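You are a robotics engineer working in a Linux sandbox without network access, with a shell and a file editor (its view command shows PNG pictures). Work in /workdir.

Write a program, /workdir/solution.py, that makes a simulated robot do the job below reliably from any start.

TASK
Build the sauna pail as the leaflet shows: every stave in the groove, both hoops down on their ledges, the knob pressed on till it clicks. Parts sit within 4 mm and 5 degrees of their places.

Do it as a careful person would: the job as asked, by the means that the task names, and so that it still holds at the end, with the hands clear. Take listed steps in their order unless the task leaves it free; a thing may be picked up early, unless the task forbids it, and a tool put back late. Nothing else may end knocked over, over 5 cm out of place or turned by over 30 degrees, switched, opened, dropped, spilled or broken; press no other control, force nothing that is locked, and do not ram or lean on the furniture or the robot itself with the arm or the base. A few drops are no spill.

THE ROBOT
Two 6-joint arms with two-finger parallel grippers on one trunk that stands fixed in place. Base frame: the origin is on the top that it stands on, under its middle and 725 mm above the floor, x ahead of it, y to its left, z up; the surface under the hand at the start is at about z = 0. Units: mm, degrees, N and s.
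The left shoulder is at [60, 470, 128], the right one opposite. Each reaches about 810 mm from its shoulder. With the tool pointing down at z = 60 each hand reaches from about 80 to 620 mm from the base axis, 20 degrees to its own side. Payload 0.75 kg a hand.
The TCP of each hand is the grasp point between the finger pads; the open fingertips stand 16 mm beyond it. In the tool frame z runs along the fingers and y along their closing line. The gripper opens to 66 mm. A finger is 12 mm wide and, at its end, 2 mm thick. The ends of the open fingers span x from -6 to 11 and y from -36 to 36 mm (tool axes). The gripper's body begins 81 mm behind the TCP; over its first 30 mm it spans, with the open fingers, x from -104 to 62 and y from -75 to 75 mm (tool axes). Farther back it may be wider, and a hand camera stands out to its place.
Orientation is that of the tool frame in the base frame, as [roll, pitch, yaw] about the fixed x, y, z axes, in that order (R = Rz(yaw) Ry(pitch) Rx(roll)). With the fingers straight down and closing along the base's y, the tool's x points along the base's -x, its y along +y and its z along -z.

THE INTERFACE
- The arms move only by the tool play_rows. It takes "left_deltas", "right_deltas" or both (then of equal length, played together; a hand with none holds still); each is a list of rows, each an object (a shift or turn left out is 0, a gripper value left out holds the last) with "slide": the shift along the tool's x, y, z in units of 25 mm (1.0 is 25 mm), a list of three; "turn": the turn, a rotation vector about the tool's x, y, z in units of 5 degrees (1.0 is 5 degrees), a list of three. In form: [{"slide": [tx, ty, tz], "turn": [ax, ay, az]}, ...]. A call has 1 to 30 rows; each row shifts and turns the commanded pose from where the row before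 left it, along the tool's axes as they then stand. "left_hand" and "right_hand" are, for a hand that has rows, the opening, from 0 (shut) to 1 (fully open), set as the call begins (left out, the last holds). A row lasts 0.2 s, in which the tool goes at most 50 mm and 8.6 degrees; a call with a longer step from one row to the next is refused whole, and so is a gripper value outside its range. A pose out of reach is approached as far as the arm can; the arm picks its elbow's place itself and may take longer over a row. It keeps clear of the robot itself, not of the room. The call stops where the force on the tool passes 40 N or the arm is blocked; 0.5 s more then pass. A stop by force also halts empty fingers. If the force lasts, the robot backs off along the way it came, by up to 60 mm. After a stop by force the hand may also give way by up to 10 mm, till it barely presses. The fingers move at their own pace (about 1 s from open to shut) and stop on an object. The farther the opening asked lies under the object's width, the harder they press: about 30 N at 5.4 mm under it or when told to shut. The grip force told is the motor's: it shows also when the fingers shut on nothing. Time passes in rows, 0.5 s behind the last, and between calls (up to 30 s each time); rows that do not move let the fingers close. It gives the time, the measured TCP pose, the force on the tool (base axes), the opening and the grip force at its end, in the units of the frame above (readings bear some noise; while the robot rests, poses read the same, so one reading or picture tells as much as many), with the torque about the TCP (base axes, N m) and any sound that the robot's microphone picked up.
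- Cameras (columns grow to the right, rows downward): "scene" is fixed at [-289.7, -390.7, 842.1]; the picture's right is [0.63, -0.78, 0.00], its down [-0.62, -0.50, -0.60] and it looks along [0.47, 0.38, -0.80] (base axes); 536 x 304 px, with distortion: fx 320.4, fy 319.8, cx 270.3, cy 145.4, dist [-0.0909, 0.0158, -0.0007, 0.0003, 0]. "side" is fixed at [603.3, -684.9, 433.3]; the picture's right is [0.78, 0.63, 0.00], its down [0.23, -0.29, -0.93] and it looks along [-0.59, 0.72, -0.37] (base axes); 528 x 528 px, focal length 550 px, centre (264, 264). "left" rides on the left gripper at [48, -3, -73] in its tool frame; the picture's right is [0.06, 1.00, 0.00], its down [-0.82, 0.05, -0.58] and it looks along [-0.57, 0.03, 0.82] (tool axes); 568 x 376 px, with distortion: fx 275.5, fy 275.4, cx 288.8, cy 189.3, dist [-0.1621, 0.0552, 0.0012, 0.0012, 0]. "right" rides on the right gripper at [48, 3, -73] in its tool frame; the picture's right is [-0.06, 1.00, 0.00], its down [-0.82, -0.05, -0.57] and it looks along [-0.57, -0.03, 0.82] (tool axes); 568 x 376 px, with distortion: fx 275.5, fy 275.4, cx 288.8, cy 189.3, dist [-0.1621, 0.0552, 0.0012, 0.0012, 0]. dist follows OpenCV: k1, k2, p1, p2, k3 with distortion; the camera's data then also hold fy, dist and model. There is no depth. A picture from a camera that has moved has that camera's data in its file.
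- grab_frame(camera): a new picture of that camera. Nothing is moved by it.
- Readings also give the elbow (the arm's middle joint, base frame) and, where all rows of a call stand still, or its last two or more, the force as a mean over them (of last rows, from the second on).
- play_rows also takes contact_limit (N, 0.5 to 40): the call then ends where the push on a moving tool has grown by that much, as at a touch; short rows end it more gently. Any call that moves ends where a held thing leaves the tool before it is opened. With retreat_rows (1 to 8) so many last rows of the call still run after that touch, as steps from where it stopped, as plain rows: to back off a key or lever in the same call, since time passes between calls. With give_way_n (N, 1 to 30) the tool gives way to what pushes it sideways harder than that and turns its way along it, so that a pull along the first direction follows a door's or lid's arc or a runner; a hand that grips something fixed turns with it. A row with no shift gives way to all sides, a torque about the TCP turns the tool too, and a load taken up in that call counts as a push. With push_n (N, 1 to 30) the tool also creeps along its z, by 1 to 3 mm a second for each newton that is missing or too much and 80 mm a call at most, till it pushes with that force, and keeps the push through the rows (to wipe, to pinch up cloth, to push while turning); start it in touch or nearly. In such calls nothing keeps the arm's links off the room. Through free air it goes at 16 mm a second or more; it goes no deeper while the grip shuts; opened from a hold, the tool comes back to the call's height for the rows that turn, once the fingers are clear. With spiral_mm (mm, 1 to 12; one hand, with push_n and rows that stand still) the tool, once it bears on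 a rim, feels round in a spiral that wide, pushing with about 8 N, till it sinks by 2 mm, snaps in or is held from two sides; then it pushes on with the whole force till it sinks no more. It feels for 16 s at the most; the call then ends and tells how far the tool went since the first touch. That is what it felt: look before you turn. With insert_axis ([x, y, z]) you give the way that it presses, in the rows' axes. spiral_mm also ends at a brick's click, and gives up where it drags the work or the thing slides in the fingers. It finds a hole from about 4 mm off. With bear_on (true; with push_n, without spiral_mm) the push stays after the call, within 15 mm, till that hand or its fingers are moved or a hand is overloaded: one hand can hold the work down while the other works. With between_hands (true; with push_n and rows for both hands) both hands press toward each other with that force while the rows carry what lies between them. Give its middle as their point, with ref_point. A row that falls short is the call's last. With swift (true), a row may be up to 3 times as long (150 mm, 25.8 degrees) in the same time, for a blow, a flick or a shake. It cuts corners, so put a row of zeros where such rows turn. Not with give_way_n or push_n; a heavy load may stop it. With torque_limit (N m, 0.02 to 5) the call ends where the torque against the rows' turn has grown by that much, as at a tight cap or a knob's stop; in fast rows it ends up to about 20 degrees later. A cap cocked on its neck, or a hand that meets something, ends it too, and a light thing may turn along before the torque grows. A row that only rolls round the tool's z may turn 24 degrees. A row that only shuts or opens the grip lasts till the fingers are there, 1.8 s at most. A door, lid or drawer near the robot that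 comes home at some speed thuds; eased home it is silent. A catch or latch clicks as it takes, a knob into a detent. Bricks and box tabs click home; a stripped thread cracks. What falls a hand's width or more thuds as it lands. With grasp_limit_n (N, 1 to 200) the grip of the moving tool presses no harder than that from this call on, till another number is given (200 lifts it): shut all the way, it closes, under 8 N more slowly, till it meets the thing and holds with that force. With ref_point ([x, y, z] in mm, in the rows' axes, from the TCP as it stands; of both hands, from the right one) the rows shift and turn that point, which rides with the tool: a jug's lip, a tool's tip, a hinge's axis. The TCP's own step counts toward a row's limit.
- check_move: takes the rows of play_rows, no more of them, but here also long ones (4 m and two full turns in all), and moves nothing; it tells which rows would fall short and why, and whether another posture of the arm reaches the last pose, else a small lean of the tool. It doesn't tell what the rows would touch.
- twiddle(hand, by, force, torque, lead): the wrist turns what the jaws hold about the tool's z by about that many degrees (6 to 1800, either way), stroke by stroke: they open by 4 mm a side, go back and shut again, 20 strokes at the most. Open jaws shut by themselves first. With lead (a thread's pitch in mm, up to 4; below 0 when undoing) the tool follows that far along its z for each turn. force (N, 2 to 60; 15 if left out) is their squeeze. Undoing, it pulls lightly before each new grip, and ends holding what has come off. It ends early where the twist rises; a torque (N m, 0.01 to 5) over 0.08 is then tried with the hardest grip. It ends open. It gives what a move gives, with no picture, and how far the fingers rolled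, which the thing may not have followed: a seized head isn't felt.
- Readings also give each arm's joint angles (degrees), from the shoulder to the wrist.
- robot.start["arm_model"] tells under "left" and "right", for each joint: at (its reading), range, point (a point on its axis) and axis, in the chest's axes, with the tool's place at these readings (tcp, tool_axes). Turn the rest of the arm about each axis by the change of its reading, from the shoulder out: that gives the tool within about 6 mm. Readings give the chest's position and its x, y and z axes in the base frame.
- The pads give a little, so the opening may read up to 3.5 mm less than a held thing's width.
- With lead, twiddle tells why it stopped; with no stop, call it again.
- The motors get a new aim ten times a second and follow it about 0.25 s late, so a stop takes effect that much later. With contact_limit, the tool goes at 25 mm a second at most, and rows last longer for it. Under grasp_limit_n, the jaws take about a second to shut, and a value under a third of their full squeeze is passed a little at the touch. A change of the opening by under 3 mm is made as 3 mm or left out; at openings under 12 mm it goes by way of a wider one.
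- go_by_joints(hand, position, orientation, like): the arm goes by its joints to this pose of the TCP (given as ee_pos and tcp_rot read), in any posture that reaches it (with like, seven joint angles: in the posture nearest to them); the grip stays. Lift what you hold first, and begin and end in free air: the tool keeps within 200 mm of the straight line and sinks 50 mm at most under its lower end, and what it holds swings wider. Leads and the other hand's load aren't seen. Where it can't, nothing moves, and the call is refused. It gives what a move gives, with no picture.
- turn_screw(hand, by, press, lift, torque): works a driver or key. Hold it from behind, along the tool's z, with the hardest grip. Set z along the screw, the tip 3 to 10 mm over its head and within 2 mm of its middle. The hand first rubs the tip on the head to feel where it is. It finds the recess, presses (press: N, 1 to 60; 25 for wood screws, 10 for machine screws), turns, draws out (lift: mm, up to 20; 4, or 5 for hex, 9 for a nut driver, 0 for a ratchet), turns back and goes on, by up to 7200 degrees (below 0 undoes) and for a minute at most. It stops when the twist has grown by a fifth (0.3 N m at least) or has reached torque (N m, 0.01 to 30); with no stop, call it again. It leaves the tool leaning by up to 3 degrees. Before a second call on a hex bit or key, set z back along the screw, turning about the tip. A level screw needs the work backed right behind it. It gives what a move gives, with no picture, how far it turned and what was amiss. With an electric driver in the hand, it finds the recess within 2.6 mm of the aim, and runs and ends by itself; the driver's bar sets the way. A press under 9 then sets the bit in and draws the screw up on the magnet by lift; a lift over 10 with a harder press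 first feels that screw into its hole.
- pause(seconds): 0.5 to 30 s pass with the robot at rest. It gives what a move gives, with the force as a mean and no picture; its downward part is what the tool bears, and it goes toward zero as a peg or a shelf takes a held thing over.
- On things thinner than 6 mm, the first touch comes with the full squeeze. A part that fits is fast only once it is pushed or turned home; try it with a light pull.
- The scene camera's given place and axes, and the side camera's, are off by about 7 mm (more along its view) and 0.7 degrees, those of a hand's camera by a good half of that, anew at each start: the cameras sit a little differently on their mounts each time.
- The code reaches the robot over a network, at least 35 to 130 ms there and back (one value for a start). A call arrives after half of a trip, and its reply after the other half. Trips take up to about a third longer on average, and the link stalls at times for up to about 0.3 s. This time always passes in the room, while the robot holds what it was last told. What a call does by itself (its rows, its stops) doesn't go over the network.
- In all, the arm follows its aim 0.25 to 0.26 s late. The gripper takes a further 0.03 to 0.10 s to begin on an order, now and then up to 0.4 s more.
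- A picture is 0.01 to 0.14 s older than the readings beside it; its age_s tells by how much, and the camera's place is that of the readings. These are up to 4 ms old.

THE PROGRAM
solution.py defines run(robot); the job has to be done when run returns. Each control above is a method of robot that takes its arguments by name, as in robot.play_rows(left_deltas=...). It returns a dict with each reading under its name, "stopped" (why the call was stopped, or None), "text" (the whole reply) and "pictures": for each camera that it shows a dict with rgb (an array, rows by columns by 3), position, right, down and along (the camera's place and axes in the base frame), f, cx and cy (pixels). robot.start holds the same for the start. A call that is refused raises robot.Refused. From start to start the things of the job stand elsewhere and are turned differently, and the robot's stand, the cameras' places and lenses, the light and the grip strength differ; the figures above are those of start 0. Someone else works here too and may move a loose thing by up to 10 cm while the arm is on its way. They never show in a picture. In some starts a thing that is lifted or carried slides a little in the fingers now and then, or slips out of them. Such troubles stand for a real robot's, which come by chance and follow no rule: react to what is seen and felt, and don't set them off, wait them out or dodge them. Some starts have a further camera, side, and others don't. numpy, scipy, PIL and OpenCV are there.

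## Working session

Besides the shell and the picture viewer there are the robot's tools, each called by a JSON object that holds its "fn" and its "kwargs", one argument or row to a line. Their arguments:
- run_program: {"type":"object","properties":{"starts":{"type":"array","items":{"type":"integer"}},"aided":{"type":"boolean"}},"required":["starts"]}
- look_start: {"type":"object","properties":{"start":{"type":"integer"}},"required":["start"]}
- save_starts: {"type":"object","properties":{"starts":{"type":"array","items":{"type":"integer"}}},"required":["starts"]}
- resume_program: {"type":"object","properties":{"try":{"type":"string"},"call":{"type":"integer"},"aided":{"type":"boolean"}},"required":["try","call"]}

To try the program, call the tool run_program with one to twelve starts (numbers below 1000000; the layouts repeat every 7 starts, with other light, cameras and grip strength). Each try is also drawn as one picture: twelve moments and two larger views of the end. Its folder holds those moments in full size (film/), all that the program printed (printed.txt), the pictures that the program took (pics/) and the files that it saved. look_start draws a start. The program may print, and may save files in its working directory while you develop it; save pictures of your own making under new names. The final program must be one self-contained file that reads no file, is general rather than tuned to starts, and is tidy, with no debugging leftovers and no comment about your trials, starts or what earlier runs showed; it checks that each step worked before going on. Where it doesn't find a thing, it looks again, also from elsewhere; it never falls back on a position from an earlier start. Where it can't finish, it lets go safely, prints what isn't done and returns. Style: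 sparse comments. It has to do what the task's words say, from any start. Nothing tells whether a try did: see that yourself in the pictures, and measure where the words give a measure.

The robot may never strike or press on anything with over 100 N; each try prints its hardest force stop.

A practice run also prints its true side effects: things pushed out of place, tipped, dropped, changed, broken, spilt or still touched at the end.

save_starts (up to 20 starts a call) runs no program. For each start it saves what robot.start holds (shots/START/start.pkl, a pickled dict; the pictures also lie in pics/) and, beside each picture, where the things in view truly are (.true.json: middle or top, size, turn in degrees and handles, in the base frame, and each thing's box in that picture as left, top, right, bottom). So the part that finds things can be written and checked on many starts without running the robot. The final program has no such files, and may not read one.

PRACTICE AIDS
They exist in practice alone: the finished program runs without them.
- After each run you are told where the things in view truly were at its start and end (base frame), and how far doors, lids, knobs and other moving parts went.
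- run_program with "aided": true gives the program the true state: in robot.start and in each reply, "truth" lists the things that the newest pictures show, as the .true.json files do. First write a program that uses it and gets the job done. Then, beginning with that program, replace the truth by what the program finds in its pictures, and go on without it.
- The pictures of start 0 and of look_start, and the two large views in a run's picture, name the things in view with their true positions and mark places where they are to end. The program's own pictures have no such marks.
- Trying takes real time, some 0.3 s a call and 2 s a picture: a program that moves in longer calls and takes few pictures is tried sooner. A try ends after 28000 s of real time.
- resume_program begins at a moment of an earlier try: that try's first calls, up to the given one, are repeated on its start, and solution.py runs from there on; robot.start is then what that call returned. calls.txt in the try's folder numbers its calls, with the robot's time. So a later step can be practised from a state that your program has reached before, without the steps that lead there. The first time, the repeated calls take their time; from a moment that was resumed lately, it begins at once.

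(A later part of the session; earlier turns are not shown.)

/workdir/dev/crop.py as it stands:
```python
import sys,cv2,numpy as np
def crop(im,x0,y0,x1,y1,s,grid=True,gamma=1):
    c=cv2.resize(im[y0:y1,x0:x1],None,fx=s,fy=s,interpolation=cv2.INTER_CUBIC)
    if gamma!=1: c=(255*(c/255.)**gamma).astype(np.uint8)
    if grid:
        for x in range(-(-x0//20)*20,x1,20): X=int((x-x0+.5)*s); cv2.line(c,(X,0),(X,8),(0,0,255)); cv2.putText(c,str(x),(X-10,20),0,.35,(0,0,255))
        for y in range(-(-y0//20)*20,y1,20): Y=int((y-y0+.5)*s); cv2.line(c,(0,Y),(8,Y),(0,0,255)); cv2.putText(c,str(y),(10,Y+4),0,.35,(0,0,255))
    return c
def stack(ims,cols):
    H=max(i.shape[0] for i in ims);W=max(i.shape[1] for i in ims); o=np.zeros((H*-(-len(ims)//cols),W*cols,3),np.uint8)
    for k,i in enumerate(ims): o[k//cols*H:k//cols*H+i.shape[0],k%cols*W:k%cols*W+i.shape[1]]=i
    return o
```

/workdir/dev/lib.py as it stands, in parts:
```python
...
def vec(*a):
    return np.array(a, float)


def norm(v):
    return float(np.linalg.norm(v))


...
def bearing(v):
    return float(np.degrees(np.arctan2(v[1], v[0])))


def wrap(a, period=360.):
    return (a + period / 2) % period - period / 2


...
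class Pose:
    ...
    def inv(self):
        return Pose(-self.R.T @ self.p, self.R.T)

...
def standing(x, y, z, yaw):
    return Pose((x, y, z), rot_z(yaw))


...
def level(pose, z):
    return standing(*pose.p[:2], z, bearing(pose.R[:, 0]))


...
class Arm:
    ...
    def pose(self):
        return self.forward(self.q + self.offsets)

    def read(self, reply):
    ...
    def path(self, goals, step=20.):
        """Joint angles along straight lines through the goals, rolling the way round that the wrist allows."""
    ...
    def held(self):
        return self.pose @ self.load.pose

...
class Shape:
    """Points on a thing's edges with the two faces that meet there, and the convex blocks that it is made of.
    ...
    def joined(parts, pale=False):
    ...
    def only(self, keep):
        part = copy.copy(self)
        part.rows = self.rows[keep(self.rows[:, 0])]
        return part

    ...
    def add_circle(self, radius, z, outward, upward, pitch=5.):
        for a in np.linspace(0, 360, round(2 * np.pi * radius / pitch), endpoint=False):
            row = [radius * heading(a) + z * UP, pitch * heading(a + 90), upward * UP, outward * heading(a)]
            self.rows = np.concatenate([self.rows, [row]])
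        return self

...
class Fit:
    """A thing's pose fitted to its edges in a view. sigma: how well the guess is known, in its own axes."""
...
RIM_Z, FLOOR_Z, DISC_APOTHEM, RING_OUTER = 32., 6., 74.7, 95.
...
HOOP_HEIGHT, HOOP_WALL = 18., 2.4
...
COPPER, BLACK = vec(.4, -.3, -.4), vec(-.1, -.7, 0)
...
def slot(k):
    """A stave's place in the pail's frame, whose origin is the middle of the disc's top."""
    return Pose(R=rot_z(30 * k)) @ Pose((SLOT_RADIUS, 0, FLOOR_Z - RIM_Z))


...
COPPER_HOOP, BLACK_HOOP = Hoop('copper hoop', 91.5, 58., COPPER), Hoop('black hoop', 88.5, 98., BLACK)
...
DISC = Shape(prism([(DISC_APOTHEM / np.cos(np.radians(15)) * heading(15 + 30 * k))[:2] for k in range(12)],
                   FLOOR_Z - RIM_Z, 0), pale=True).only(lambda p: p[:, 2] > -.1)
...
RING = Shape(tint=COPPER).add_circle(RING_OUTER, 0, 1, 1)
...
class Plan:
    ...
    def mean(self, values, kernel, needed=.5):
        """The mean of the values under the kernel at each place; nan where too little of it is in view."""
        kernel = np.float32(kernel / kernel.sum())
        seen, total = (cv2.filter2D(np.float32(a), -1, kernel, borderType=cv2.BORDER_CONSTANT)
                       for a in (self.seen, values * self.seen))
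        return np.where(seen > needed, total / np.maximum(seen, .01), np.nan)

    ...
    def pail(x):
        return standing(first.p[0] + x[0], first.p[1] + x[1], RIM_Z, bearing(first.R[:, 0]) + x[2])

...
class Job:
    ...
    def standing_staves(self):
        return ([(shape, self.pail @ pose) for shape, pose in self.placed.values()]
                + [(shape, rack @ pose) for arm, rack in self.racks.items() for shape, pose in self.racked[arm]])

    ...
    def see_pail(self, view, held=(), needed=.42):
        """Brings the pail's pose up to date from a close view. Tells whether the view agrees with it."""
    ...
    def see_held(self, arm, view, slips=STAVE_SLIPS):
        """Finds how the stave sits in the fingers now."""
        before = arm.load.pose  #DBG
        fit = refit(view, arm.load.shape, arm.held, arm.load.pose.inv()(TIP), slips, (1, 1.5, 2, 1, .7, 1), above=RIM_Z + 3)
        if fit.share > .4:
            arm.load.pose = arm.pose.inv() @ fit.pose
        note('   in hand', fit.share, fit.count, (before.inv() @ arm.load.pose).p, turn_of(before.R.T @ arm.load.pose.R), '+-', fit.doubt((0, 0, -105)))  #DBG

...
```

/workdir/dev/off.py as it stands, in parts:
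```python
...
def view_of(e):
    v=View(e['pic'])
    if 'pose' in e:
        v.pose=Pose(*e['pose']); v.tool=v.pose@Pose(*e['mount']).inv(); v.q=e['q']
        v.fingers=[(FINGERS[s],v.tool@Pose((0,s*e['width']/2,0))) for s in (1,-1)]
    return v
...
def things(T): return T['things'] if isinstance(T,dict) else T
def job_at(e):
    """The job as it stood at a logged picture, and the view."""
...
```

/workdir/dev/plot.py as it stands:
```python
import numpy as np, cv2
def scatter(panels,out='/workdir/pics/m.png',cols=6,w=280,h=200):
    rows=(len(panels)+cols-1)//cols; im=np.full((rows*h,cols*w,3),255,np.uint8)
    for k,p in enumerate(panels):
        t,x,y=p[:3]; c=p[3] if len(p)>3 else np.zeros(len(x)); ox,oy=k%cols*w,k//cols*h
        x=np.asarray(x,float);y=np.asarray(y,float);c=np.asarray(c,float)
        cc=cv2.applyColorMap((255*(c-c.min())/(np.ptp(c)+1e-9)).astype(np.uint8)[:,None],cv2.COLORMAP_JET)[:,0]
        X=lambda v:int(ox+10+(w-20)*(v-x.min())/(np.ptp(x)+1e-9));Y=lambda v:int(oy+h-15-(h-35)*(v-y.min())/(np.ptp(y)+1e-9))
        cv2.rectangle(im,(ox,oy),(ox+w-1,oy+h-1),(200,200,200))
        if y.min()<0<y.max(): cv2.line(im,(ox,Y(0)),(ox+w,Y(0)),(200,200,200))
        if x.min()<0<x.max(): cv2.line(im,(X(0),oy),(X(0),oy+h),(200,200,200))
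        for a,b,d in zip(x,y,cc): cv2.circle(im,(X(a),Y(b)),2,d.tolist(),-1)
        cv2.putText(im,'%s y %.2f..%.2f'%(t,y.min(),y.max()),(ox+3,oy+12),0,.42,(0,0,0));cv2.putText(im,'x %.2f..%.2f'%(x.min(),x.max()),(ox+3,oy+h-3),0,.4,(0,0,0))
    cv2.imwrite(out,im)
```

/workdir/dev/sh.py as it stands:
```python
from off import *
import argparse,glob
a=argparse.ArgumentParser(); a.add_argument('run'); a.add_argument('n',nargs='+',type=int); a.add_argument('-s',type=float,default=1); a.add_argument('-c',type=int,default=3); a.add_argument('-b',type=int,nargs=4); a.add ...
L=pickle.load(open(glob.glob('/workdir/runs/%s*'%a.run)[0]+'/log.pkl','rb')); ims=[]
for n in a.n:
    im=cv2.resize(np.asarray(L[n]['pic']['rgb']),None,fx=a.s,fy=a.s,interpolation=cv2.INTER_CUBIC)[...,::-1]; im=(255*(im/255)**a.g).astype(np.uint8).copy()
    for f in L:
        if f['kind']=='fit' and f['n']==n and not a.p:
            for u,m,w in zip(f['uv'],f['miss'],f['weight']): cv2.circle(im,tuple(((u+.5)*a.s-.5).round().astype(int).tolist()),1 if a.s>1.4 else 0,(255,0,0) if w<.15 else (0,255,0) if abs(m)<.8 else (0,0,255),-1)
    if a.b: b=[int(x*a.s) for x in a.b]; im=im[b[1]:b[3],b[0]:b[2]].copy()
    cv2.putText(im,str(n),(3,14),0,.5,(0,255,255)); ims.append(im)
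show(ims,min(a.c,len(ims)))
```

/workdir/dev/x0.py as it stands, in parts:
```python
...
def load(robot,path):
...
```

View /workdir/pics/m.png

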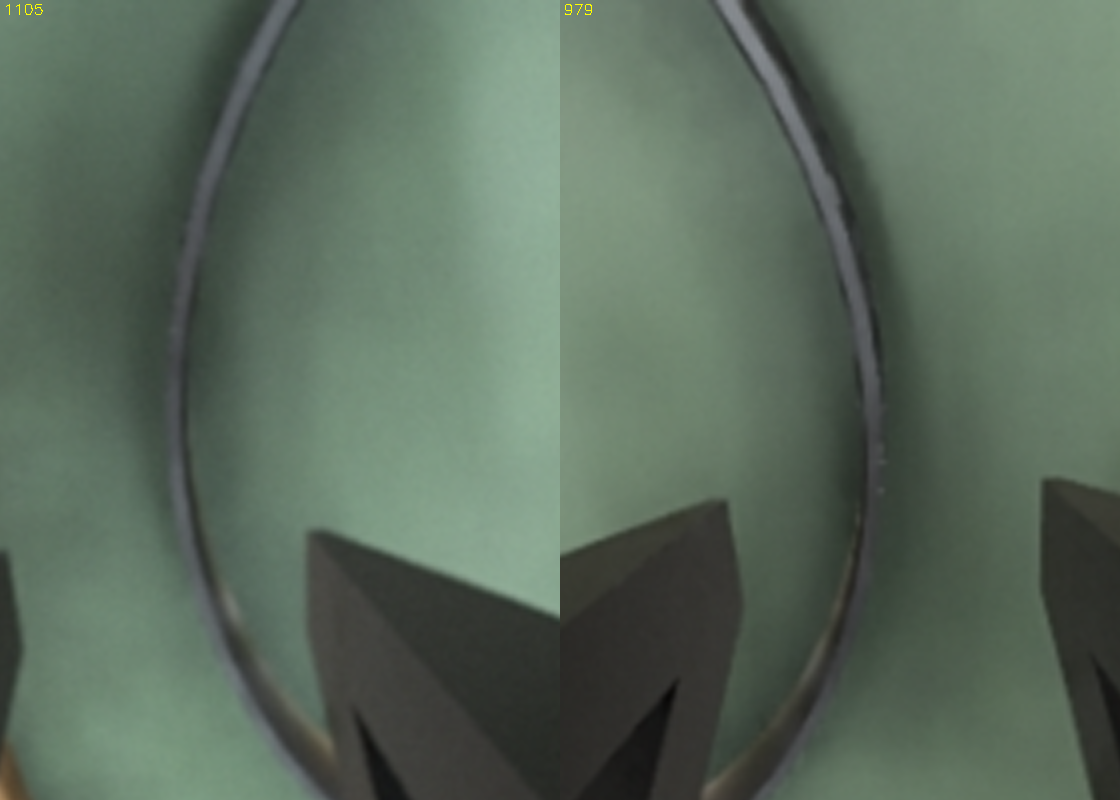

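```bash
cd /workdir/dev; cat > j2.py <<'E'
from off import *
C=pickle.load(open('/tmp/hoops.pkl','rb'))
def dense(h,tint):
    s=Shape(tint=tint,margin=2.); s.blocks=h.blocks; r=h.radius
    return s.add_circle(r,17.5,1,1,1.5).add_circle(r,.8,1,-1,1.5).add_circle(r-HOOP_WALL,18,-1,1,1.5)
G=vec(.7,-1.6,.7)
for c in C:
    if not c['l'].startswith(' near'): continue
    v=view_of(c['e']); g=Pose(*c['fits'][-1]['guess']); h=BLACK_HOOP if c['e']['h']=='right' else COPPER_HOOP
    out=[]
    for t in (h.tint,G):
        f=Fit(v,[dense(h,t)],g,(3,1.5,1,.3,.3,.01),reaches=(12,7,4,2)); out.append('%.2f/%d %s'%(f.share,f.total,(g.inv()@f.pose).p.round(1)))
    w=[Fit(v,[dense(h,G)],g@Pose((d,0,0)),(3,1.5,1,.3,.3,.01),reaches=(12,7,4,2)).share for d in (-30,-15,15,30)]
    print(c['s'],h.name[:3],*out,np.round(w,2))
E
python3 j2.py
```

```text
4 cop 0.65/93 [-3.   0.8 -0.3] 0.62/91 [-2.9  1.6  0.3] [0. 0. 0. 0.]
4 bla 0.51/117 [0.2 2.  0.3] 0.56/117 [-1.9  0.6 -0.2] [0.   0.   0.25 0.  ]
5 cop 0.67/94 [-2.5  0.3 -0. ] 0.60/94 [-2.4  0.6  0.1] [0.   0.   0.18 0.  ]
5 bla 0.52/123 [ 0.1  1.4 -0.3] 0.74/127 [-1.7 -0.8 -0.8] [0.   0.   0.14 0.  ]
6 cop 0.91/76 [-0.1 -0.5 -1.4] 0.91/76 [ 0.  -0.6 -1.5] [0.   0.   0.89 0.  ]
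6 bla 0.60/122 [1.  1.4 1.6] 0.88/129 [-1.5  0.5  0.6] [0.   0.1  0.45 0.02]
6 bla 0.76/117 [-0.6  1.3 -1.3] 0.48/119 [ 0.   0.4 -0.3] [0.04 0.04 0.47 0.  ]
11 cop 0.59/95 [-2.8  0.3 -0.1] 0.57/95 [-2.6  0.9  0.2] [0.   0.   0.08 0.  ]
11 bla 0.63/133 [0.9 1.6 0.6] 0.63/135 [-1.6  0.5 -0.6] [0.   0.   0.35 0.01]
12 cop 0.55/93 [-4.2  0.4 -0.6] 0.46/92 [-4.2  1.  -0.4] [0. 0. 0. 0.]
12 bla 0.54/134 [-0.   0.8 -0.3] 0.45/137 [-2.  -0.8 -0.8] [0.   0.   0.23 0.  ]
12 bla 0.44/130 [ 0.4  1.2 -0.8] 0.65/133 [-1.3 -0.6 -0.8] [0.   0.   0.22 0.01]
20 cop 0.93/108 [-1.2 -0.7 -2.1] 0.84/107 [-1.1 -0.7 -2.2] [0.08 0.13 0.86 0.11]
20 bla 0.22/86 [-1.3 -3.1  0. ] 0.67/94 [-1.6  1.5  0. ] [0.   0.01 0.   0.03]
20 bla 0.21/86 [-1.3 -3.3 -0.1] 0.67/93 [-1.6  1.3  0.1] [0.   0.   0.07 0.06]
20 bla 0.23/84 [-1.3 -3.2 -0.1] 0.60/93 [-1.7  1.4  0.1] [0.   0.01 0.11 0.04]
20 bla 0.24/86 [-1.4 -3.6  1.1] 0.60/93 [-1.6  1.1  0. ] [0.   0.   0.33 0.02]
8 cop 0.63/89 [-2.8  0.2 -0.2] 0.57/90 [-2.7  0.7  0.1] [0.   0.   0.01 0.  ]
8 bla 0.31/106 [-0.9  3.6 -0.7] 0.83/113 [-2.4  0.3 -0.7] [0. 0. 0. 0.]
8 bla 0.31/107 [-0.9  4.  -0.5] 0.79/112 [-2.5  0.8 -0.6] [0. 0. 0. 0.]
8 bla 0.32/106 [-0.4  3.6 -0.6] 0.81/113 [-2.   0.5 -0.8] [0. 0. 0. 0.]
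8 bla 0.40/109 [-0.2  2.9 -0.6] 0.78/113 [-2.1  0.5 -0.8] [0. 0. 0. 0.]
9 cop 0.61/95 [-4.3  1.1 -0.8] 0.63/94 [-4.2  1.9 -0.1] [0. 0. 0. 0.]
9 bla 0.44/117 [-1.1  2.  -0.2] 0.69/121 [-2.8 -0.  -0.3] [0.   0.09 0.   0.  ]
9 bla 0.38/121 [-1.   1.9 -0.6] 0.35/121 [-2.8  0.3 -0.4] [0.   0.   0.17 0.  ]
```

```bash
cd /workdir/dev; awk '/== slot 5/,/TROUBLE/' ../runs/035_start9/notes.txt | grep -v "inch" | cut -c1-140 | head -56; grep -n "left the\|leaves\|!! right" ../runs/035_start9/notes.txt | cut -c1-300
```

```text
== slot 5 left side -1 tilt 26 slack 0.63 [45. 30.  0.]
   pic 455 left call 199
   rack stave 0.92 131 [ 1.82 -0.92  0.8 ] [-0.19 -0.1  -0.07]
   width 8.70
   pic 470 left call 206
   in hand 0.83 176 [1.01 0.61 2.55] [-0.59 -0.59  1.06] +- [0.09 0.4  0.13]
   pic 477 left call 209
   in hand 0.77 167 [ 0.07 -0.65  0.37] [ 0.35 -0.03  0.03] +- [0.1  0.41 0.12]
   pail 0.79 75 [238.89 -49.35  30.94] [ 0.44 -0.   15.64] +- [0.31 0.75 0.66]
   placed 4 0.85 44 [ 1.37  1.17 -0.57] [-0.11  0.6   0.58]
   aside {-1: np.float64(1.3439121009282862)}
   at rim [0.19 0.03 1.46]
   pic 494 left call 216
   in hand 0.62 136 [ 0.76  1.43 -0.4 ] [ 0.29 -0.41  0.3 ] +- [0.12 0.43 0.12]
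   depth 0.39 seated [ 1.82  3.41 24.89] 0.70
   pic 501 left call 219
   in hand 0.79 170 [ 0.05 -0.76  0.08] [-0.33 -0.05  0.07] +- [0.1  0.37 0.11]
   pail 0.83 80 [239.1  -49.29  30.75] [ 0.47  0.06 15.64] +- [0.3  0.73 0.63]
   placed 4 0.76 48 [ 1.38  1.33 -1.15] [-0.14  0.61  0.86]
   aside {-1: np.float64(1.5549848528227832)}
   at rim [ 0.89 -0.3   1.23]
   pic 520 left call 227
   in hand 0.62 131 [ 2.08 -4.76  0.12] [-2.59 -1.1   0.75] +- [0.13 0.37 0.12]
   depth 1.39 seated [ 2.65  1.92 24.84] 2.23
   pic 527 left call 230
   in hand 0.75 160 [-1.36 -0.2  -0.03] [-0.16  0.71 -0.17] +- [0.11 0.36 0.11]
   pail 0.93 84 [239.99 -47.73  30.16] [ 0.48 -0.03 14.93] +- [0.31 0.73 0.62]
   placed 4 0.88 44 [ 1.37  1.44 -1.24] [-0.21  0.67  0.66]
   aside {-1: np.float64(1.7172071475347037)}
   at rim [1.76 0.77 1.91]
   pic 544 left call 237
   in hand 0.65 140 [-0.    0.13  0.01] [0.03 0.01 0.09] +- [0.12 0.36 0.12]
   depth -0.02 seated [ 2.38  2.53 25.96] 0.08
   pic 551 left call 240
   in hand 0.78 170 [-0.34 -0.88  0.1 ] [-0.35  0.17 -0.24] +- [0.1  0.35 0.11]
   pail 0.89 80 [239.9  -47.37  30.24] [ 0.44  0.06 14.69] +- [0.3  0.71 0.61]
   placed 4 0.78 39 [ 1.33  1.84 -1.3 ] [-0.32  0.65  0.43]
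   aside {-1: np.float64(2.214188251951228)}
   at rim [-0.47  0.2   2.96]
   pic 568 left call 247
   in hand 0.66 141 [-0.04 -1.86 -0.06] [-1.15  0.03 -0.12] +- [0.13 0.5  0.12]
   depth -3.13 seated [-1.19  2.68 28.8 ] 0.75
   pic 575 left call 250
   in hand 0.78 171 [-0.13 -0.65 -0.01] [-0.28  0.08 -0.05] +- [0.1  0.36 0.1 ]
   pail 0.98 88 [240.28 -47.81  30.32] [ 0.48  0.13 14.55] +- [0.29 0.7  0.59]
   placed 4 0.92 59 [ 1.52  2.25 -1.24] [-0.32  0.68  0.52]
   aside {-1: np.float64(2.6316403971984133)}
   at rim [1.76 0.38 1.22]
   pic 594 left call 258
   in hand 0.57 123 [ 1.94 -4.66  0.37] [-1.85 -1.06  0.06] +- [0.12 0.47 0.12]
   depth 0.64 seated [ 3.2   0.9  25.68] 1.65
   pic 601 left call 261
   in hand 0.80 175 [-1.47  0.7  -0.16] [-0.05  0.85 -0.17] +- [0.1  0.41 0.11]
   pail 0.95 81 [239.87 -47.63  30.33] [ 0.47  0.03 14.4 ] +- [0.31 0.74 0.64]
   placed 4 0.85 41 [ 1.49  2.17 -1.5 ] [-0.25  0.47  0.63]
   aside {-1: np.float64(2.4906101049692215)}
579:   !! right ['stopped in row 5 (right hand): the held thing left the tool; the commanded pose is now the measured one']
```

```bash
cd /workdir/dev; python3 sh.py 035_start9 477 494 520 568 -c 2 -s 1.6; python3 - <<'E'
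from off import *
L=pickle.load(open('/workdir/runs/035_start9/log.pkl','rb'))
for n in (477,494,520,544,568,594):
    T=things(L[n-1]['truth']); p=[t for t in T if t['name']=='pail bottom'][0]; P=standing(*p['centre'][:2],32,p['yaw']+90)
    print(n,p['centre'],p['yaw'],[(((P@slot(k)).inv()(vec(*t['centre']))).round(1).tolist(),t['yaw']) for t in T for k in (4,5) if t['name']=='stave' and norm((P@slot(k)).inv()(vec(*t['centre']))[:2])<20], L[n]['q'].round(1))
E
```

```text
477 [232.0, -41.0, 16.0] -74.0 [([7.7, 2.1, 64.0], 137.0), ([17.1, 2.4, 120.0], 166.0)] [ 75.8  12.8  86.7   9.9  60.1 -37.4]
494 [232.0, -41.0, 16.0] -74.0 [([7.7, 2.1, 64.0], 137.0), ([6.6, 7.0, 87.0], 167.0)] [ 74.9  16.1  88.3  11.1  55.8 -39.4]
520 [232.0, -41.0, 16.0] -74.0 [([7.7, 2.1, 64.0], 137.0), ([6.4, 8.0, 86.0], 168.0)] [ 75.1  16.   88.9  11.1  54.3 -39.7]
544 [233.0, -39.0, 16.0] -75.0 [([8.3, 2.8, 64.0], 135.0), ([7.7, 7.7, 87.0], 166.0)] [ 74.2  14.2  92.1  13.9  51.9 -43.9]
568 [233.0, -39.0, 16.0] -75.0 [([8.3, 2.8, 64.0], 135.0), ([4.6, 7.9, 90.0], 166.0)] [ 73.7  14.1  91.9  14.7  51.7 -44.7]
594 [233.0, -39.0, 16.0] -75.0 [([8.3, 2.8, 64.0], 135.0), ([6.8, 7.4, 87.0], 167.0)] [ 73.4  13.6  94.1  17.2  49.  -46.4]
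```

View /workdir/pics/m.png

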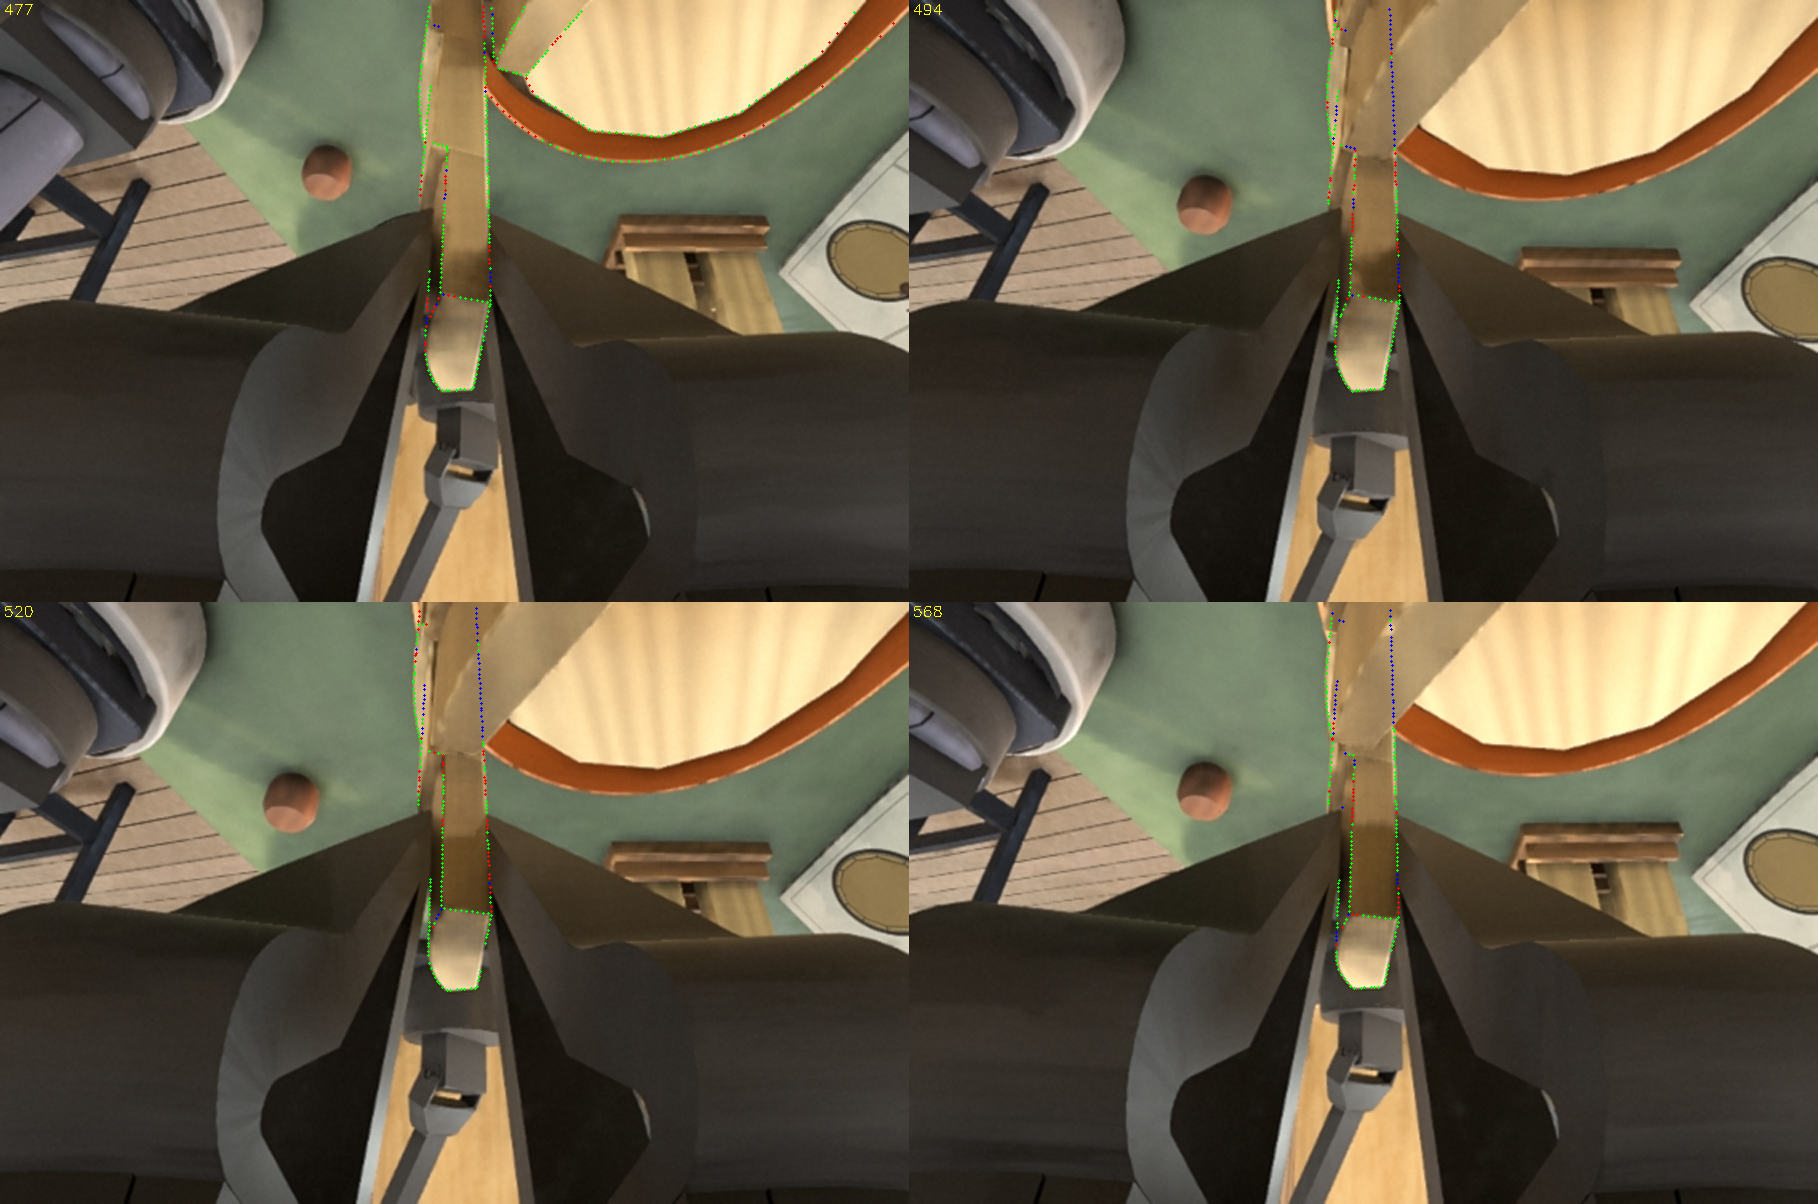

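```bash
cd /workdir/dev; cat > k1.py <<'E'
from off import *
import glob
cases=[]
for r in sorted(glob.glob('/workdir/runs/03[35]_*')):
    L=pickle.load(open(r+'/log.pkl','rb')); N=open(r+'/notes.txt').read().split('\n'); k=None; seen=0
    for i,l in enumerate(N):
        if l.startswith('=='): k=int(l.split()[2]) if 'slot' in l else None; head=l.split(); seen=0
        if l.startswith('   pic') and k is not None and N[i+1].startswith('   in hand') and N[i+2].startswith('   pail') and seen<2 and 'start10' not in r:
            n=int(l.split()[1]); seen+=1
            cases.append(dict(s=r.split('start')[1],k=k,n=n,e=L[n],T=things(L[n-1]['truth']),side=int(head[5]),tilt=int(head[7])))
pickle.dump(cases,open('/tmp/ins.pkl','wb')); print(len(cases)); print(cases[5]['T'][:2])
E
python3 k1.py; cat > k2.py <<'E'
from off import *
C=pickle.load(open('/tmp/ins.pkl','rb'))
def truth(c,J,arm):
    T=c['T']; p=[t for t in T if t['name']=='pail bottom'][0]
    yaw=bearing(J.pail.R[:,0]); yaw+=wrap(p['yaw']-yaw,30); P=standing(*p['centre'][:2],32,yaw)@slot(c['k'])
    mid=vec(7.25,0,64) if c['k'] else vec(7.25,0,98.5)
    want=(J.pail@slot(c['k'])).inv()(arm.held(mid))
    return min((P.inv()(vec(*t['centre'])) for t in T if 'stave' in t['name']),key=lambda x:norm(x-want)),mid
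def table(f,verbose=False):
    rows=[]
    for c in C:
        J,arm,v=job_at(c['e']); J.see_held(arm,v); t,mid=truth(c,J,arm); f(J,arm,v,c)
        b=(J.pail@slot(c['k'])).inv()(arm.held(mid)); rows.append([int(c['s']),c['k'],c['side'],c['tilt'],*(b-t)])
    R=np.array(rows)
    for k in range(12):
        r=R[R[:,1]==k]; print(k,len(r),'mean',r[:,4:].mean(0),'sd',r[:,4:].std(0),'y*side:',' '.join('%.0f'%x for x in r[:,5]*r[:,2]))
    print('rms',np.sqrt((R[:,4:]**2).mean(0))); return R
if __name__=='__main__':
    table(lambda J,arm,v,c:J.see_pail(v,[(arm.load.shape,arm.held)]))
E
time python3 k2.py
```

```text
133
[{'name': 'pail bottom', 'centre': [232.0, -41.0, 16.0], 'size': [190.0, 190.0, 32.0], 'yaw': -74.0, 'tilt': 0, 'foot_top_z': [0.0, 32.0]}, {'name': 'handle stave', 'centre': [312.0, -19.0, 105.0], 'size': [16.0, 47.0, 197.0], 'yaw': 16.0, 'tilt': 0, 'foot_top_z': [6.0, 203.0]}]
0 10 mean [-0.56  1.64  1.88] sd [0.56 0.66 1.83] y*side: 3 0 1 2 2 2 1 1 2 2
1 10 mean [1.09 1.83 1.17] sd [0.46 0.87 0.32] y*side: 1 2 0 2 3 1 2 2 3 2
2 10 mean [1.42 1.33 1.07] sd [0.69 0.83 0.54] y*side: 1 1 0 2 1 1 2 1 3 2
3 10 mean [0.88 0.19 0.6 ] sd [1.06 1.19 0.52] y*side: 0 1 -1 1 0 -1 -0 0 3 -1
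4 10 mean [ 0.01 -0.61 -0.4 ] sd [0.48 0.95 0.57] y*side: 1 0 -1 1 -1 -2 0 1 -1 2
5 13 mean [ 0.67 -2.1   1.29] sd [0.81 1.53 1.01] y*side: 3 1 1 2 0 1 2 0 2 5 4 5 3
6 11 mean [-0.43 -0.35 -0.25] sd [0.56 0.84 0.31] y*side: -0 -0 -0 -1 -0 0 -2 -0 -1 1 1
7 14 mean [-0.59 -0.42 -0.26] sd [0.54 0.88 0.47] y*side: -0 -2 -2 -1 0 0 0 0 0 -1 -0 -1 -0 1
8 16 mean [-0.52 -0.66  0.07] sd [0.45 1.06 0.75] y*side: -1 -0 0 -0 -2 -2 -2 1 1 -0 -2 -0 1 -1 -1 -0
9 9 mean [-0.09 -0.46  0.83] sd [0.51 0.94 0.51] y*side: 2 2 -0 -1 -0 -0 0 1 -0
10 10 mean [-0.19 -0.45  1.  ] sd [0.37 1.03 0.73] y*side: 0 1 3 1 -1 0 -0 -0 1 -0
11 10 mean [-0.22  0.24  0.9 ] sd [0.55 1.09 0.84] y*side: -0 1 2 -1 -1 -1 -1 -0 0 -1
rms [0.91 1.49 1.22]
real	1m21.178s
user	1m31.525s
sys	0m4.910s
```

```bash
cd /workdir/dev; cat > k3.py <<'E'
from k2 import *
import os
S=[]
cache=pickle.load(open('/tmp/held.pkl','rb')) if os.path.exists('/tmp/held.pkl') else {}
for c in C:
    J,arm,v=job_at(c['e']); key=(c['s'],c['n'])
    if key not in cache: J.see_held(arm,v); cache[key]=(arm.load.pose.p,arm.load.pose.R)
    arm.load.pose=Pose(*cache[key]); S.append((c,J,arm,v,J.pail))
pickle.dump(cache,open('/tmp/held.pkl','wb'))
def test(name,f):
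    rows=[]
    for c,J,arm,v,p in S:
        J.pail=p; t,mid=truth(c,J,arm); pail=f(J,arm,v,c)
        b=(pail@slot(c['k'])).inv()(arm.held(mid))-t; rows.append([c['k'],b[0],b[1]*c['side'],b[2],pail.p[2]-32])
    R=np.array(rows)
    print(name,'rms',np.sqrt((R[:,1:]**2).mean(0)),'mean',R[:,1:].mean(0),'max',abs(R[:,1:]).max(0)); print('    y',' '.join('%.1f'%R[R[:,0]==k,2].mean() for k in range(12)),' x',' '.join('%.1f'%R[R[:,0]==k,1].mean() for k in range(12))); return R
def pailfit(J,arm,v,sigma,ring=True,staves=False):
    def walled(points): return np.isin(np.round(np.arctan2(points[:, 1], points[:, 0]) * 6 / np.pi) % 12, list(J.placed))
    shapes = [RING]*ring+[DISC.only(lambda p: ~walled(p)), Shape.joined([(DISC.only(walled), Pose())])]
    others = [(shape, pose @ Pose((1, 0, 0))) for shape, pose in J.standing_staves()] + [(arm.load.shape,arm.held)]
    return Fit(v, shapes, level(J.pail, RIM_Z), sigma, others, reaches=(8, 5, 2.5, 1.5))
if __name__=='__main__':
    for sg,ring in (((2,2,1,.3,.3,1),1),((3,3,3,.3,.3,1.5),1),((3,3,3,.7,.7,1.5),1),((3,3,3,.3,.3,1.5),0),((3,3,.3,.1,.1,1.5),1)):
        test(str((sg,ring)),lambda J,arm,v,c:pailfit(J,arm,v,sg,ring).pose)
E
time python3 k3.py
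```

```text
((2, 2, 1, 0.3, 0.3, 1), 1) rms [0.91 1.49 1.21 0.74] mean [ 0.07  0.47  0.6  -0.31] max [3.28 4.65 5.32 1.94]
    y 1.6 1.8 1.3 0.2 0.0 2.1 -0.3 -0.4 -0.7 0.5 0.4 -0.2  x -0.6 1.1 1.4 0.9 0.0 0.7 -0.4 -0.6 -0.6 -0.1 -0.2 -0.2
((3, 3, 3, 0.3, 0.3, 1.5), 1) rms [1.12 2.22 2.38 1.84] mean [ 0.28  0.95  1.22 -0.86] max [3.78 6.56 9.41 5.77]
    y 3.9 2.7 2.3 0.6 -0.1 3.2 -0.5 -0.4 -0.6 0.8 0.7 -0.3  x 0.7 1.3 1.7 1.1 -0.0 1.3 -0.4 -0.6 -0.7 0.0 -0.1 -0.3
((3, 3, 3, 0.7, 0.7, 1.5), 1) rms [1.62 3.38 2.16 1.77] mean [ 0.81  1.89  0.74 -0.75] max [5.48 9.04 8.76 5.88]
    y 7.1 4.2 4.2 1.2 1.9 5.1 -0.4 -0.1 -0.1 0.6 0.3 -0.1  x 1.6 2.0 2.5 2.2 0.6 2.1 -0.2 -0.4 -0.1 -0.1 0.0 0.0
((3, 3, 3, 0.3, 0.3, 1.5), 0) rms [0.81 1.25 1.41 0.96] mean [-0.22  0.09  0.62 -0.13] max [2.41 3.59 5.32 2.74]
    y 0.4 1.3 1.1 -0.1 -0.8 0.1 -0.4 -0.4 -0.6 0.9 0.7 -0.3  x -1.0 0.6 1.0 0.3 -0.5 -0.5 -0.4 -0.6 -0.7 0.0 -0.1 -0.3
((3, 3, 0.3, 0.1, 0.1, 1.5), 1) rms [0.75 1.12 0.99 0.17] mean [-0.34 -0.08  0.5  -0.04] max [2.09 3.   4.42 0.48]
    y 0.4 0.4 -0.1 -0.3 -0.5 0.6 -0.1 -0.5 -0.7 0.3 0.3 -0.4  x -1.1 -0.1 0.1 0.2 -0.2 -0.1 -0.2 -0.5 -0.7 -0.3 -0.5 -0.5
real	1m58.369s
user	2m7.157s
sys	0m5.527s
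```

```bash
cd /workdir/dev; cat > k4.py <<'E'
from k3 import *
import k3
for r,z,sg in ((0,0,(3,3,.5,.15,.15,1.5)),(95,0,(3,3,.5,.15,.15,1.5)),(94.5,0,(3,3,.5,.15,.15,1.5)),(94,0,(3,3,.5,.15,.15,1.5)),(95,-1,(3,3,.5,.15,.15,1.5)),(94.5,-.5,(3,3,1,.3,.3,1.5)),(94,-.5,(3,3,1,.3,.3,1.5))):
    k3.RING=Shape(tint=COPPER).add_circle(r or 95,z,1,1); sh=[]
    def f(J,arm,v,c): fit=pailfit(J,arm,v,sg,r>0); sh.append(fit.share); return fit.pose
    test(str((r,z,sg)),f); print('    share',np.percentile(sh,[0,5,25,50]))
E
time python3 k4.py
```

```text
(0, 0, (3, 3, 0.5, 0.15, 0.15, 1.5)) rms [0.74 1.11 0.99 0.31] mean [-0.3  -0.06  0.49  0.  ] max [2.2  2.69 4.52 0.89]
    y 0.5 0.5 0.1 -0.3 -0.7 0.5 -0.2 -0.4 -0.7 0.4 0.4 -0.3  x -0.9 0.1 0.3 0.3 -0.3 -0.2 -0.4 -0.6 -0.7 -0.2 -0.4 -0.5
    share [0.39 0.58 0.75 0.9 ]
(95, 0, (3, 3, 0.5, 0.15, 0.15, 1.5)) rms [0.75 1.16 1.05 0.35] mean [-0.25  0.02  0.54 -0.1 ] max [2.27 3.27 4.61 0.88]
    y 0.6 0.8 0.2 -0.2 -0.5 0.8 -0.2 -0.4 -0.7 0.4 0.4 -0.3  x -1.0 0.2 0.4 0.4 -0.2 0.0 -0.4 -0.6 -0.7 -0.2 -0.4 -0.5
    share [0.39 0.57 0.69 0.77]
(94.5, 0, (3, 3, 0.5, 0.15, 0.15, 1.5)) rms [0.73 1.15 1.05 0.33] mean [-0.25  0.02  0.55 -0.1 ] max [2.31 3.21 4.73 0.84]
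    y 0.7 0.7 0.1 -0.2 -0.5 0.8 -0.2 -0.4 -0.7 0.4 0.4 -0.3  x -0.9 0.2 0.4 0.4 -0.1 0.1 -0.4 -0.6 -0.7 -0.2 -0.4 -0.5
    share [0.39 0.58 0.74 0.84]
(94, 0, (3, 3, 0.5, 0.15, 0.15, 1.5)) rms [0.72 1.13 1.04 0.3 ] mean [-0.27 -0.02  0.53 -0.05] max [2.26 2.94 4.75 0.85]
    y 0.7 0.5 -0.0 -0.3 -0.6 0.7 -0.2 -0.4 -0.7 0.4 0.4 -0.3  x -0.8 0.1 0.3 0.3 -0.2 -0.0 -0.3 -0.6 -0.7 -0.2 -0.4 -0.5
    share [0.39 0.58 0.75 0.89]
(95, -1, (3, 3, 0.5, 0.15, 0.15, 1.5)) rms [0.72 1.13 1.04 0.3 ] mean [-0.27 -0.01  0.54 -0.06] max [2.28 2.97 4.71 0.83]
    y 0.6 0.6 0.0 -0.2 -0.5 0.7 -0.2 -0.4 -0.7 0.4 0.4 -0.3  x -0.8 0.1 0.3 0.3 -0.2 0.0 -0.3 -0.6 -0.7 -0.2 -0.4 -0.5
    share [0.39 0.58 0.75 0.86]
(94.5, -0.5, (3, 3, 1, 0.3, 0.3, 1.5)) rms [0.7  1.23 1.21 0.57] mean [-0.15  0.18  0.66 -0.2 ] max [2.67 3.43 5.34 1.31]
    y 1.5 0.9 0.3 -0.2 -0.2 1.0 -0.3 -0.4 -0.6 0.5 0.4 -0.2  x -0.4 0.4 0.4 0.4 -0.3 0.1 -0.4 -0.6 -0.6 -0.0 -0.2 -0.2
    share [0.39 0.59 0.77 0.88]
(94, -0.5, (3, 3, 1, 0.3, 0.3, 1.5)) rms [0.7  1.13 1.15 0.5 ] mean [-0.32 -0.09  0.61 -0.07] max [2.24 2.64 5.14 1.3 ]
    y 0.9 0.3 -0.2 -0.4 -0.6 0.1 -0.3 -0.4 -0.6 0.5 0.4 -0.2  x -0.6 -0.0 0.1 0.1 -0.7 -0.4 -0.4 -0.6 -0.6 -0.0 -0.2 -0.2
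    share [0.39 0.59 0.77 0.9 ]
real	1m0.137s
user	0m59.109s
sys	0m0.785s
```

```bash
cd /workdir/dev; awk '/== slot 9/,0' ../runs/035_start7/notes.txt | grep -v "inch" | cut -c1-140 | tail -22;  awk '/== hoop/,0' ../runs/035_start12/notes.txt | grep -v "inch" | cut -c1-170 | grep -B1 "wall\|on pail\|TROU\|ease" | grep -v "^--"
```

```text
   placed 9 0.83 88 [0.58 1.5  3.13] [ 0.26 -0.61 -0.59]
     press [255.6  -76.28 141.27] [0. 0. 0.] [ 3.79 10.5   1.06]
     press [255.24 -75.14 137.6 ] [-0.08  0.18  0.2 ] [4.19 9.33 1.75]
     press [255.36 -74.59 136.15] [0.69 3.84 5.48] [4.22 8.54 0.22]
     press [255.36 -73.37 136.11] [0.77 6.94 9.6 ] [ 4.36  6.89 -2.74]
     press [255.18 -73.41 136.12] [ 1.82 10.27 13.07] [ 4.68  6.22 -5.77]
   pic 903 right call 394
   pail 0.93 64 [233.77   0.17  31.84] [ 0.01 -0.1  15.19] +- [0.38 0.2  0.48]
   placed 9 0.84 63 [0.56 1.81 3.95] [ 0.37 -0.59  0.48]
     press [255.65 -75.64 142.6 ] [0. 0. 0.] [3.57 9.77 1.37]
     press [255.68 -75.28 139.4 ] [0.19 0.25 0.11] [3.58 9.39 1.58]
     press [255.72 -75.43 136.72] [-0.08  0.3   0.5 ] [3.53 9.4  1.25]
     press [255.   -73.72 136.33] [0.98 3.73 5.73] [ 4.28  7.74 -1.36]
     press [255.24 -72.33 135.99] [ 1.7   9.81 12.2 ] [ 4.32  5.88 -4.  ]
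   pic 923 right call 403
   pail 0.90 62 [233.53  -0.07  31.89] [ 0.02 -0.05 15.08] +- [0.41 0.23 0.54]
   placed 9 0.82 58 [0.74 2.79 2.52] [ 0.44 -0.67  0.79]
     press [255.52 -75.88 140.17] [0. 0. 0.] [5.93 7.97 2.49]
     press [255.84 -75.74 137.94] [-0.37 -0.61  0.12] [5.68 7.86 1.74]
     press [256.16 -75.26 136.14] [1.62 5.38 7.13] [5.33 7.39 0.53]
     press [256.23 -74.42 136.08] [ 2.65  8.96 11.27] [ 5.07  6.42 -2.37]
STOPPED the stave in slot 9 is not seen standing in the groove
   pic 944 left call 413
   wall 1.00 136 [237.65  -3.53 134.71] [-0.07 -0.31 17.59] +- [0.25 0.16 0.51]
   pic 947 right call 414
   wall 0.81 187 [235.91  -3.54 134.65] [-0.38 -0.26 17.33] +- [0.15 0.3  0.25]
   pic 985 right call 431
   wall 0.81 203 [236.27  -3.49 134.28] [-0.68 -0.06 17.06] +- [0.22 0.41 0.28]
   on pail 0.85 83 [ 0.38  1.71 70.05] tilt [-0.36 -3.15] +- [0.38 0.56 1.63]
saved askew call 431
== ease left 83.55 83.55 [246.91  85.65  93.3 ]
   pic 997 left call 436
   wall 0.40 40 [242.08  -6.18 138.03] [ 0.34  0.16 16.12] +- [0.43 0.12 0.91]
   wall 0.38 38 [242.43  -6.11 138.51] [ 0.27  0.02 16.82] +- [0.42 0.14 0.94]
   TROUBLE the pail was not found
   pic 1009 right call 441
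   wall 0.77 199 [236.07  -3.52 134.52] [-0.75 -0.12 17.36] +- [0.19 0.42 0.28]
   on pail 0.82 80 [ 0.18  2.23 67.66] tilt [-0.49 -1.92] +- [0.4  0.65 1.76]
   pic 1050 right call 459
   wall 0.60 84 [238.56  -5.87 134.47] [-0.68 -0.64 20.44] +- [0.27 0.18 0.55]
   wall 0.56 72 [239.44  -5.43 133.76] [-0.41  0.02 21.62] +- [0.4  0.22 0.64]
   TROUBLE the pail was not found
   pic 1082 left call 474
   wall 0.81 199 [237.98  -5.85 132.83] [ 0.72  0.59 17.61] +- [0.1  0.5  0.29]
   on pail 0.47 33 [-0.07 -0.11 99.11] tilt [ 3.13 -5.24] +- [0.5  0.93 2.4 ]
   pic 1123 right call 492
   wall 0.61 72 [237.98   1.08 129.46] [-0.75 -0.02 18.35] +- [0.31 0.41 0.67]
   pic 1126 left call 493
   wall 0.73 164 [238.17  -5.15 133.33] [ 0.91  0.58 18.55] +- [0.15 0.44 0.33]
   pic 1164 left call 510
   wall 0.77 194 [237.76  -4.94 133.21] [ 0.68  0.4  17.92] +- [0.13 0.53 0.31]
   on pail 0.88 79 [ -0.08  -0.52 105.44] tilt [-0.27  2.17] +- [0.29 0.45 1.21]
```

```bash
cd /workdir/dev; python3 sh.py 035_start12 985 997 1050 1123 -c 2 -s 1.6; python3 - <<'E'
from off import *
import glob,re
z={}
for r in sorted(glob.glob('/workdir/runs/03[35]_*')):
    N=open(r+'/notes.txt').read().split('\n')
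    for i,l in enumerate(N):
        if l.startswith('== slot'): k=int(l.split()[2])
        if l.startswith('   placed %d '%k if 'k' in dir() else 'zz') and N[i-2].startswith('   pic'):
            v=[float(x) for x in re.findall(r'-?\d+\.?\d*(?:e-?\d+)?',l)]; z.setdefault(k,[]).append('%.1f(%.2f)'%(v[5],v[1]) if v[1]<.7 else '%.1f'%v[5])
for k in z: print(k,*z[k])
E
```

```text
0 0.3 -0.3(0.57) 0.4 0.7(0.63) 0.3 -0.1 0.4(0.66) -0.4(0.68) 0.7 0.8(0.66)
1 0.7 0.9 1.1 1.1 0.7 1.3 0.6 1.2 0.5 0.2
2 -0.3 0.7 -0.0 1.4 0.7 0.3 0.2 0.7 0.2 -0.1
3 0.8 0.9 0.7 0.7 0.0 0.2 0.5 0.5 0.5 0.4
4 -0.3 1.3 3.0 0.8 -0.0 -0.3 0.0 -0.0 -0.2 -0.7 0.4
5 2.4 0.2 0.3 0.1 0.2 0.3 0.8 0.1 1.3 1.7
6 0.1 -0.2 -0.0 0.9 -0.1(0.67) 0.7 0.7 0.6 -0.5 -1.0
7 -0.1 0.7 0.9 1.1 0.2 0.6 -0.6 -0.4 1.2 2.1
11 -0.4 -0.1 1.1 4.1 0.2 -0.2 0.2 -0.7(0.68) -0.4 0.4 0.0
10 0.0 3.5 0.2 1.0 1.9 0.1(0.69) 0.6 -0.7 -0.3 0.7 0.5
8 0.6 1.2 1.3 -0.9 0.8 -0.1 0.6 -0.5 -0.1
9 0.5 0.6 1.6 0.4 0.2 2.8(0.67) -0.1(0.66) 3.1 4.0 2.5 0.0 0.4
```

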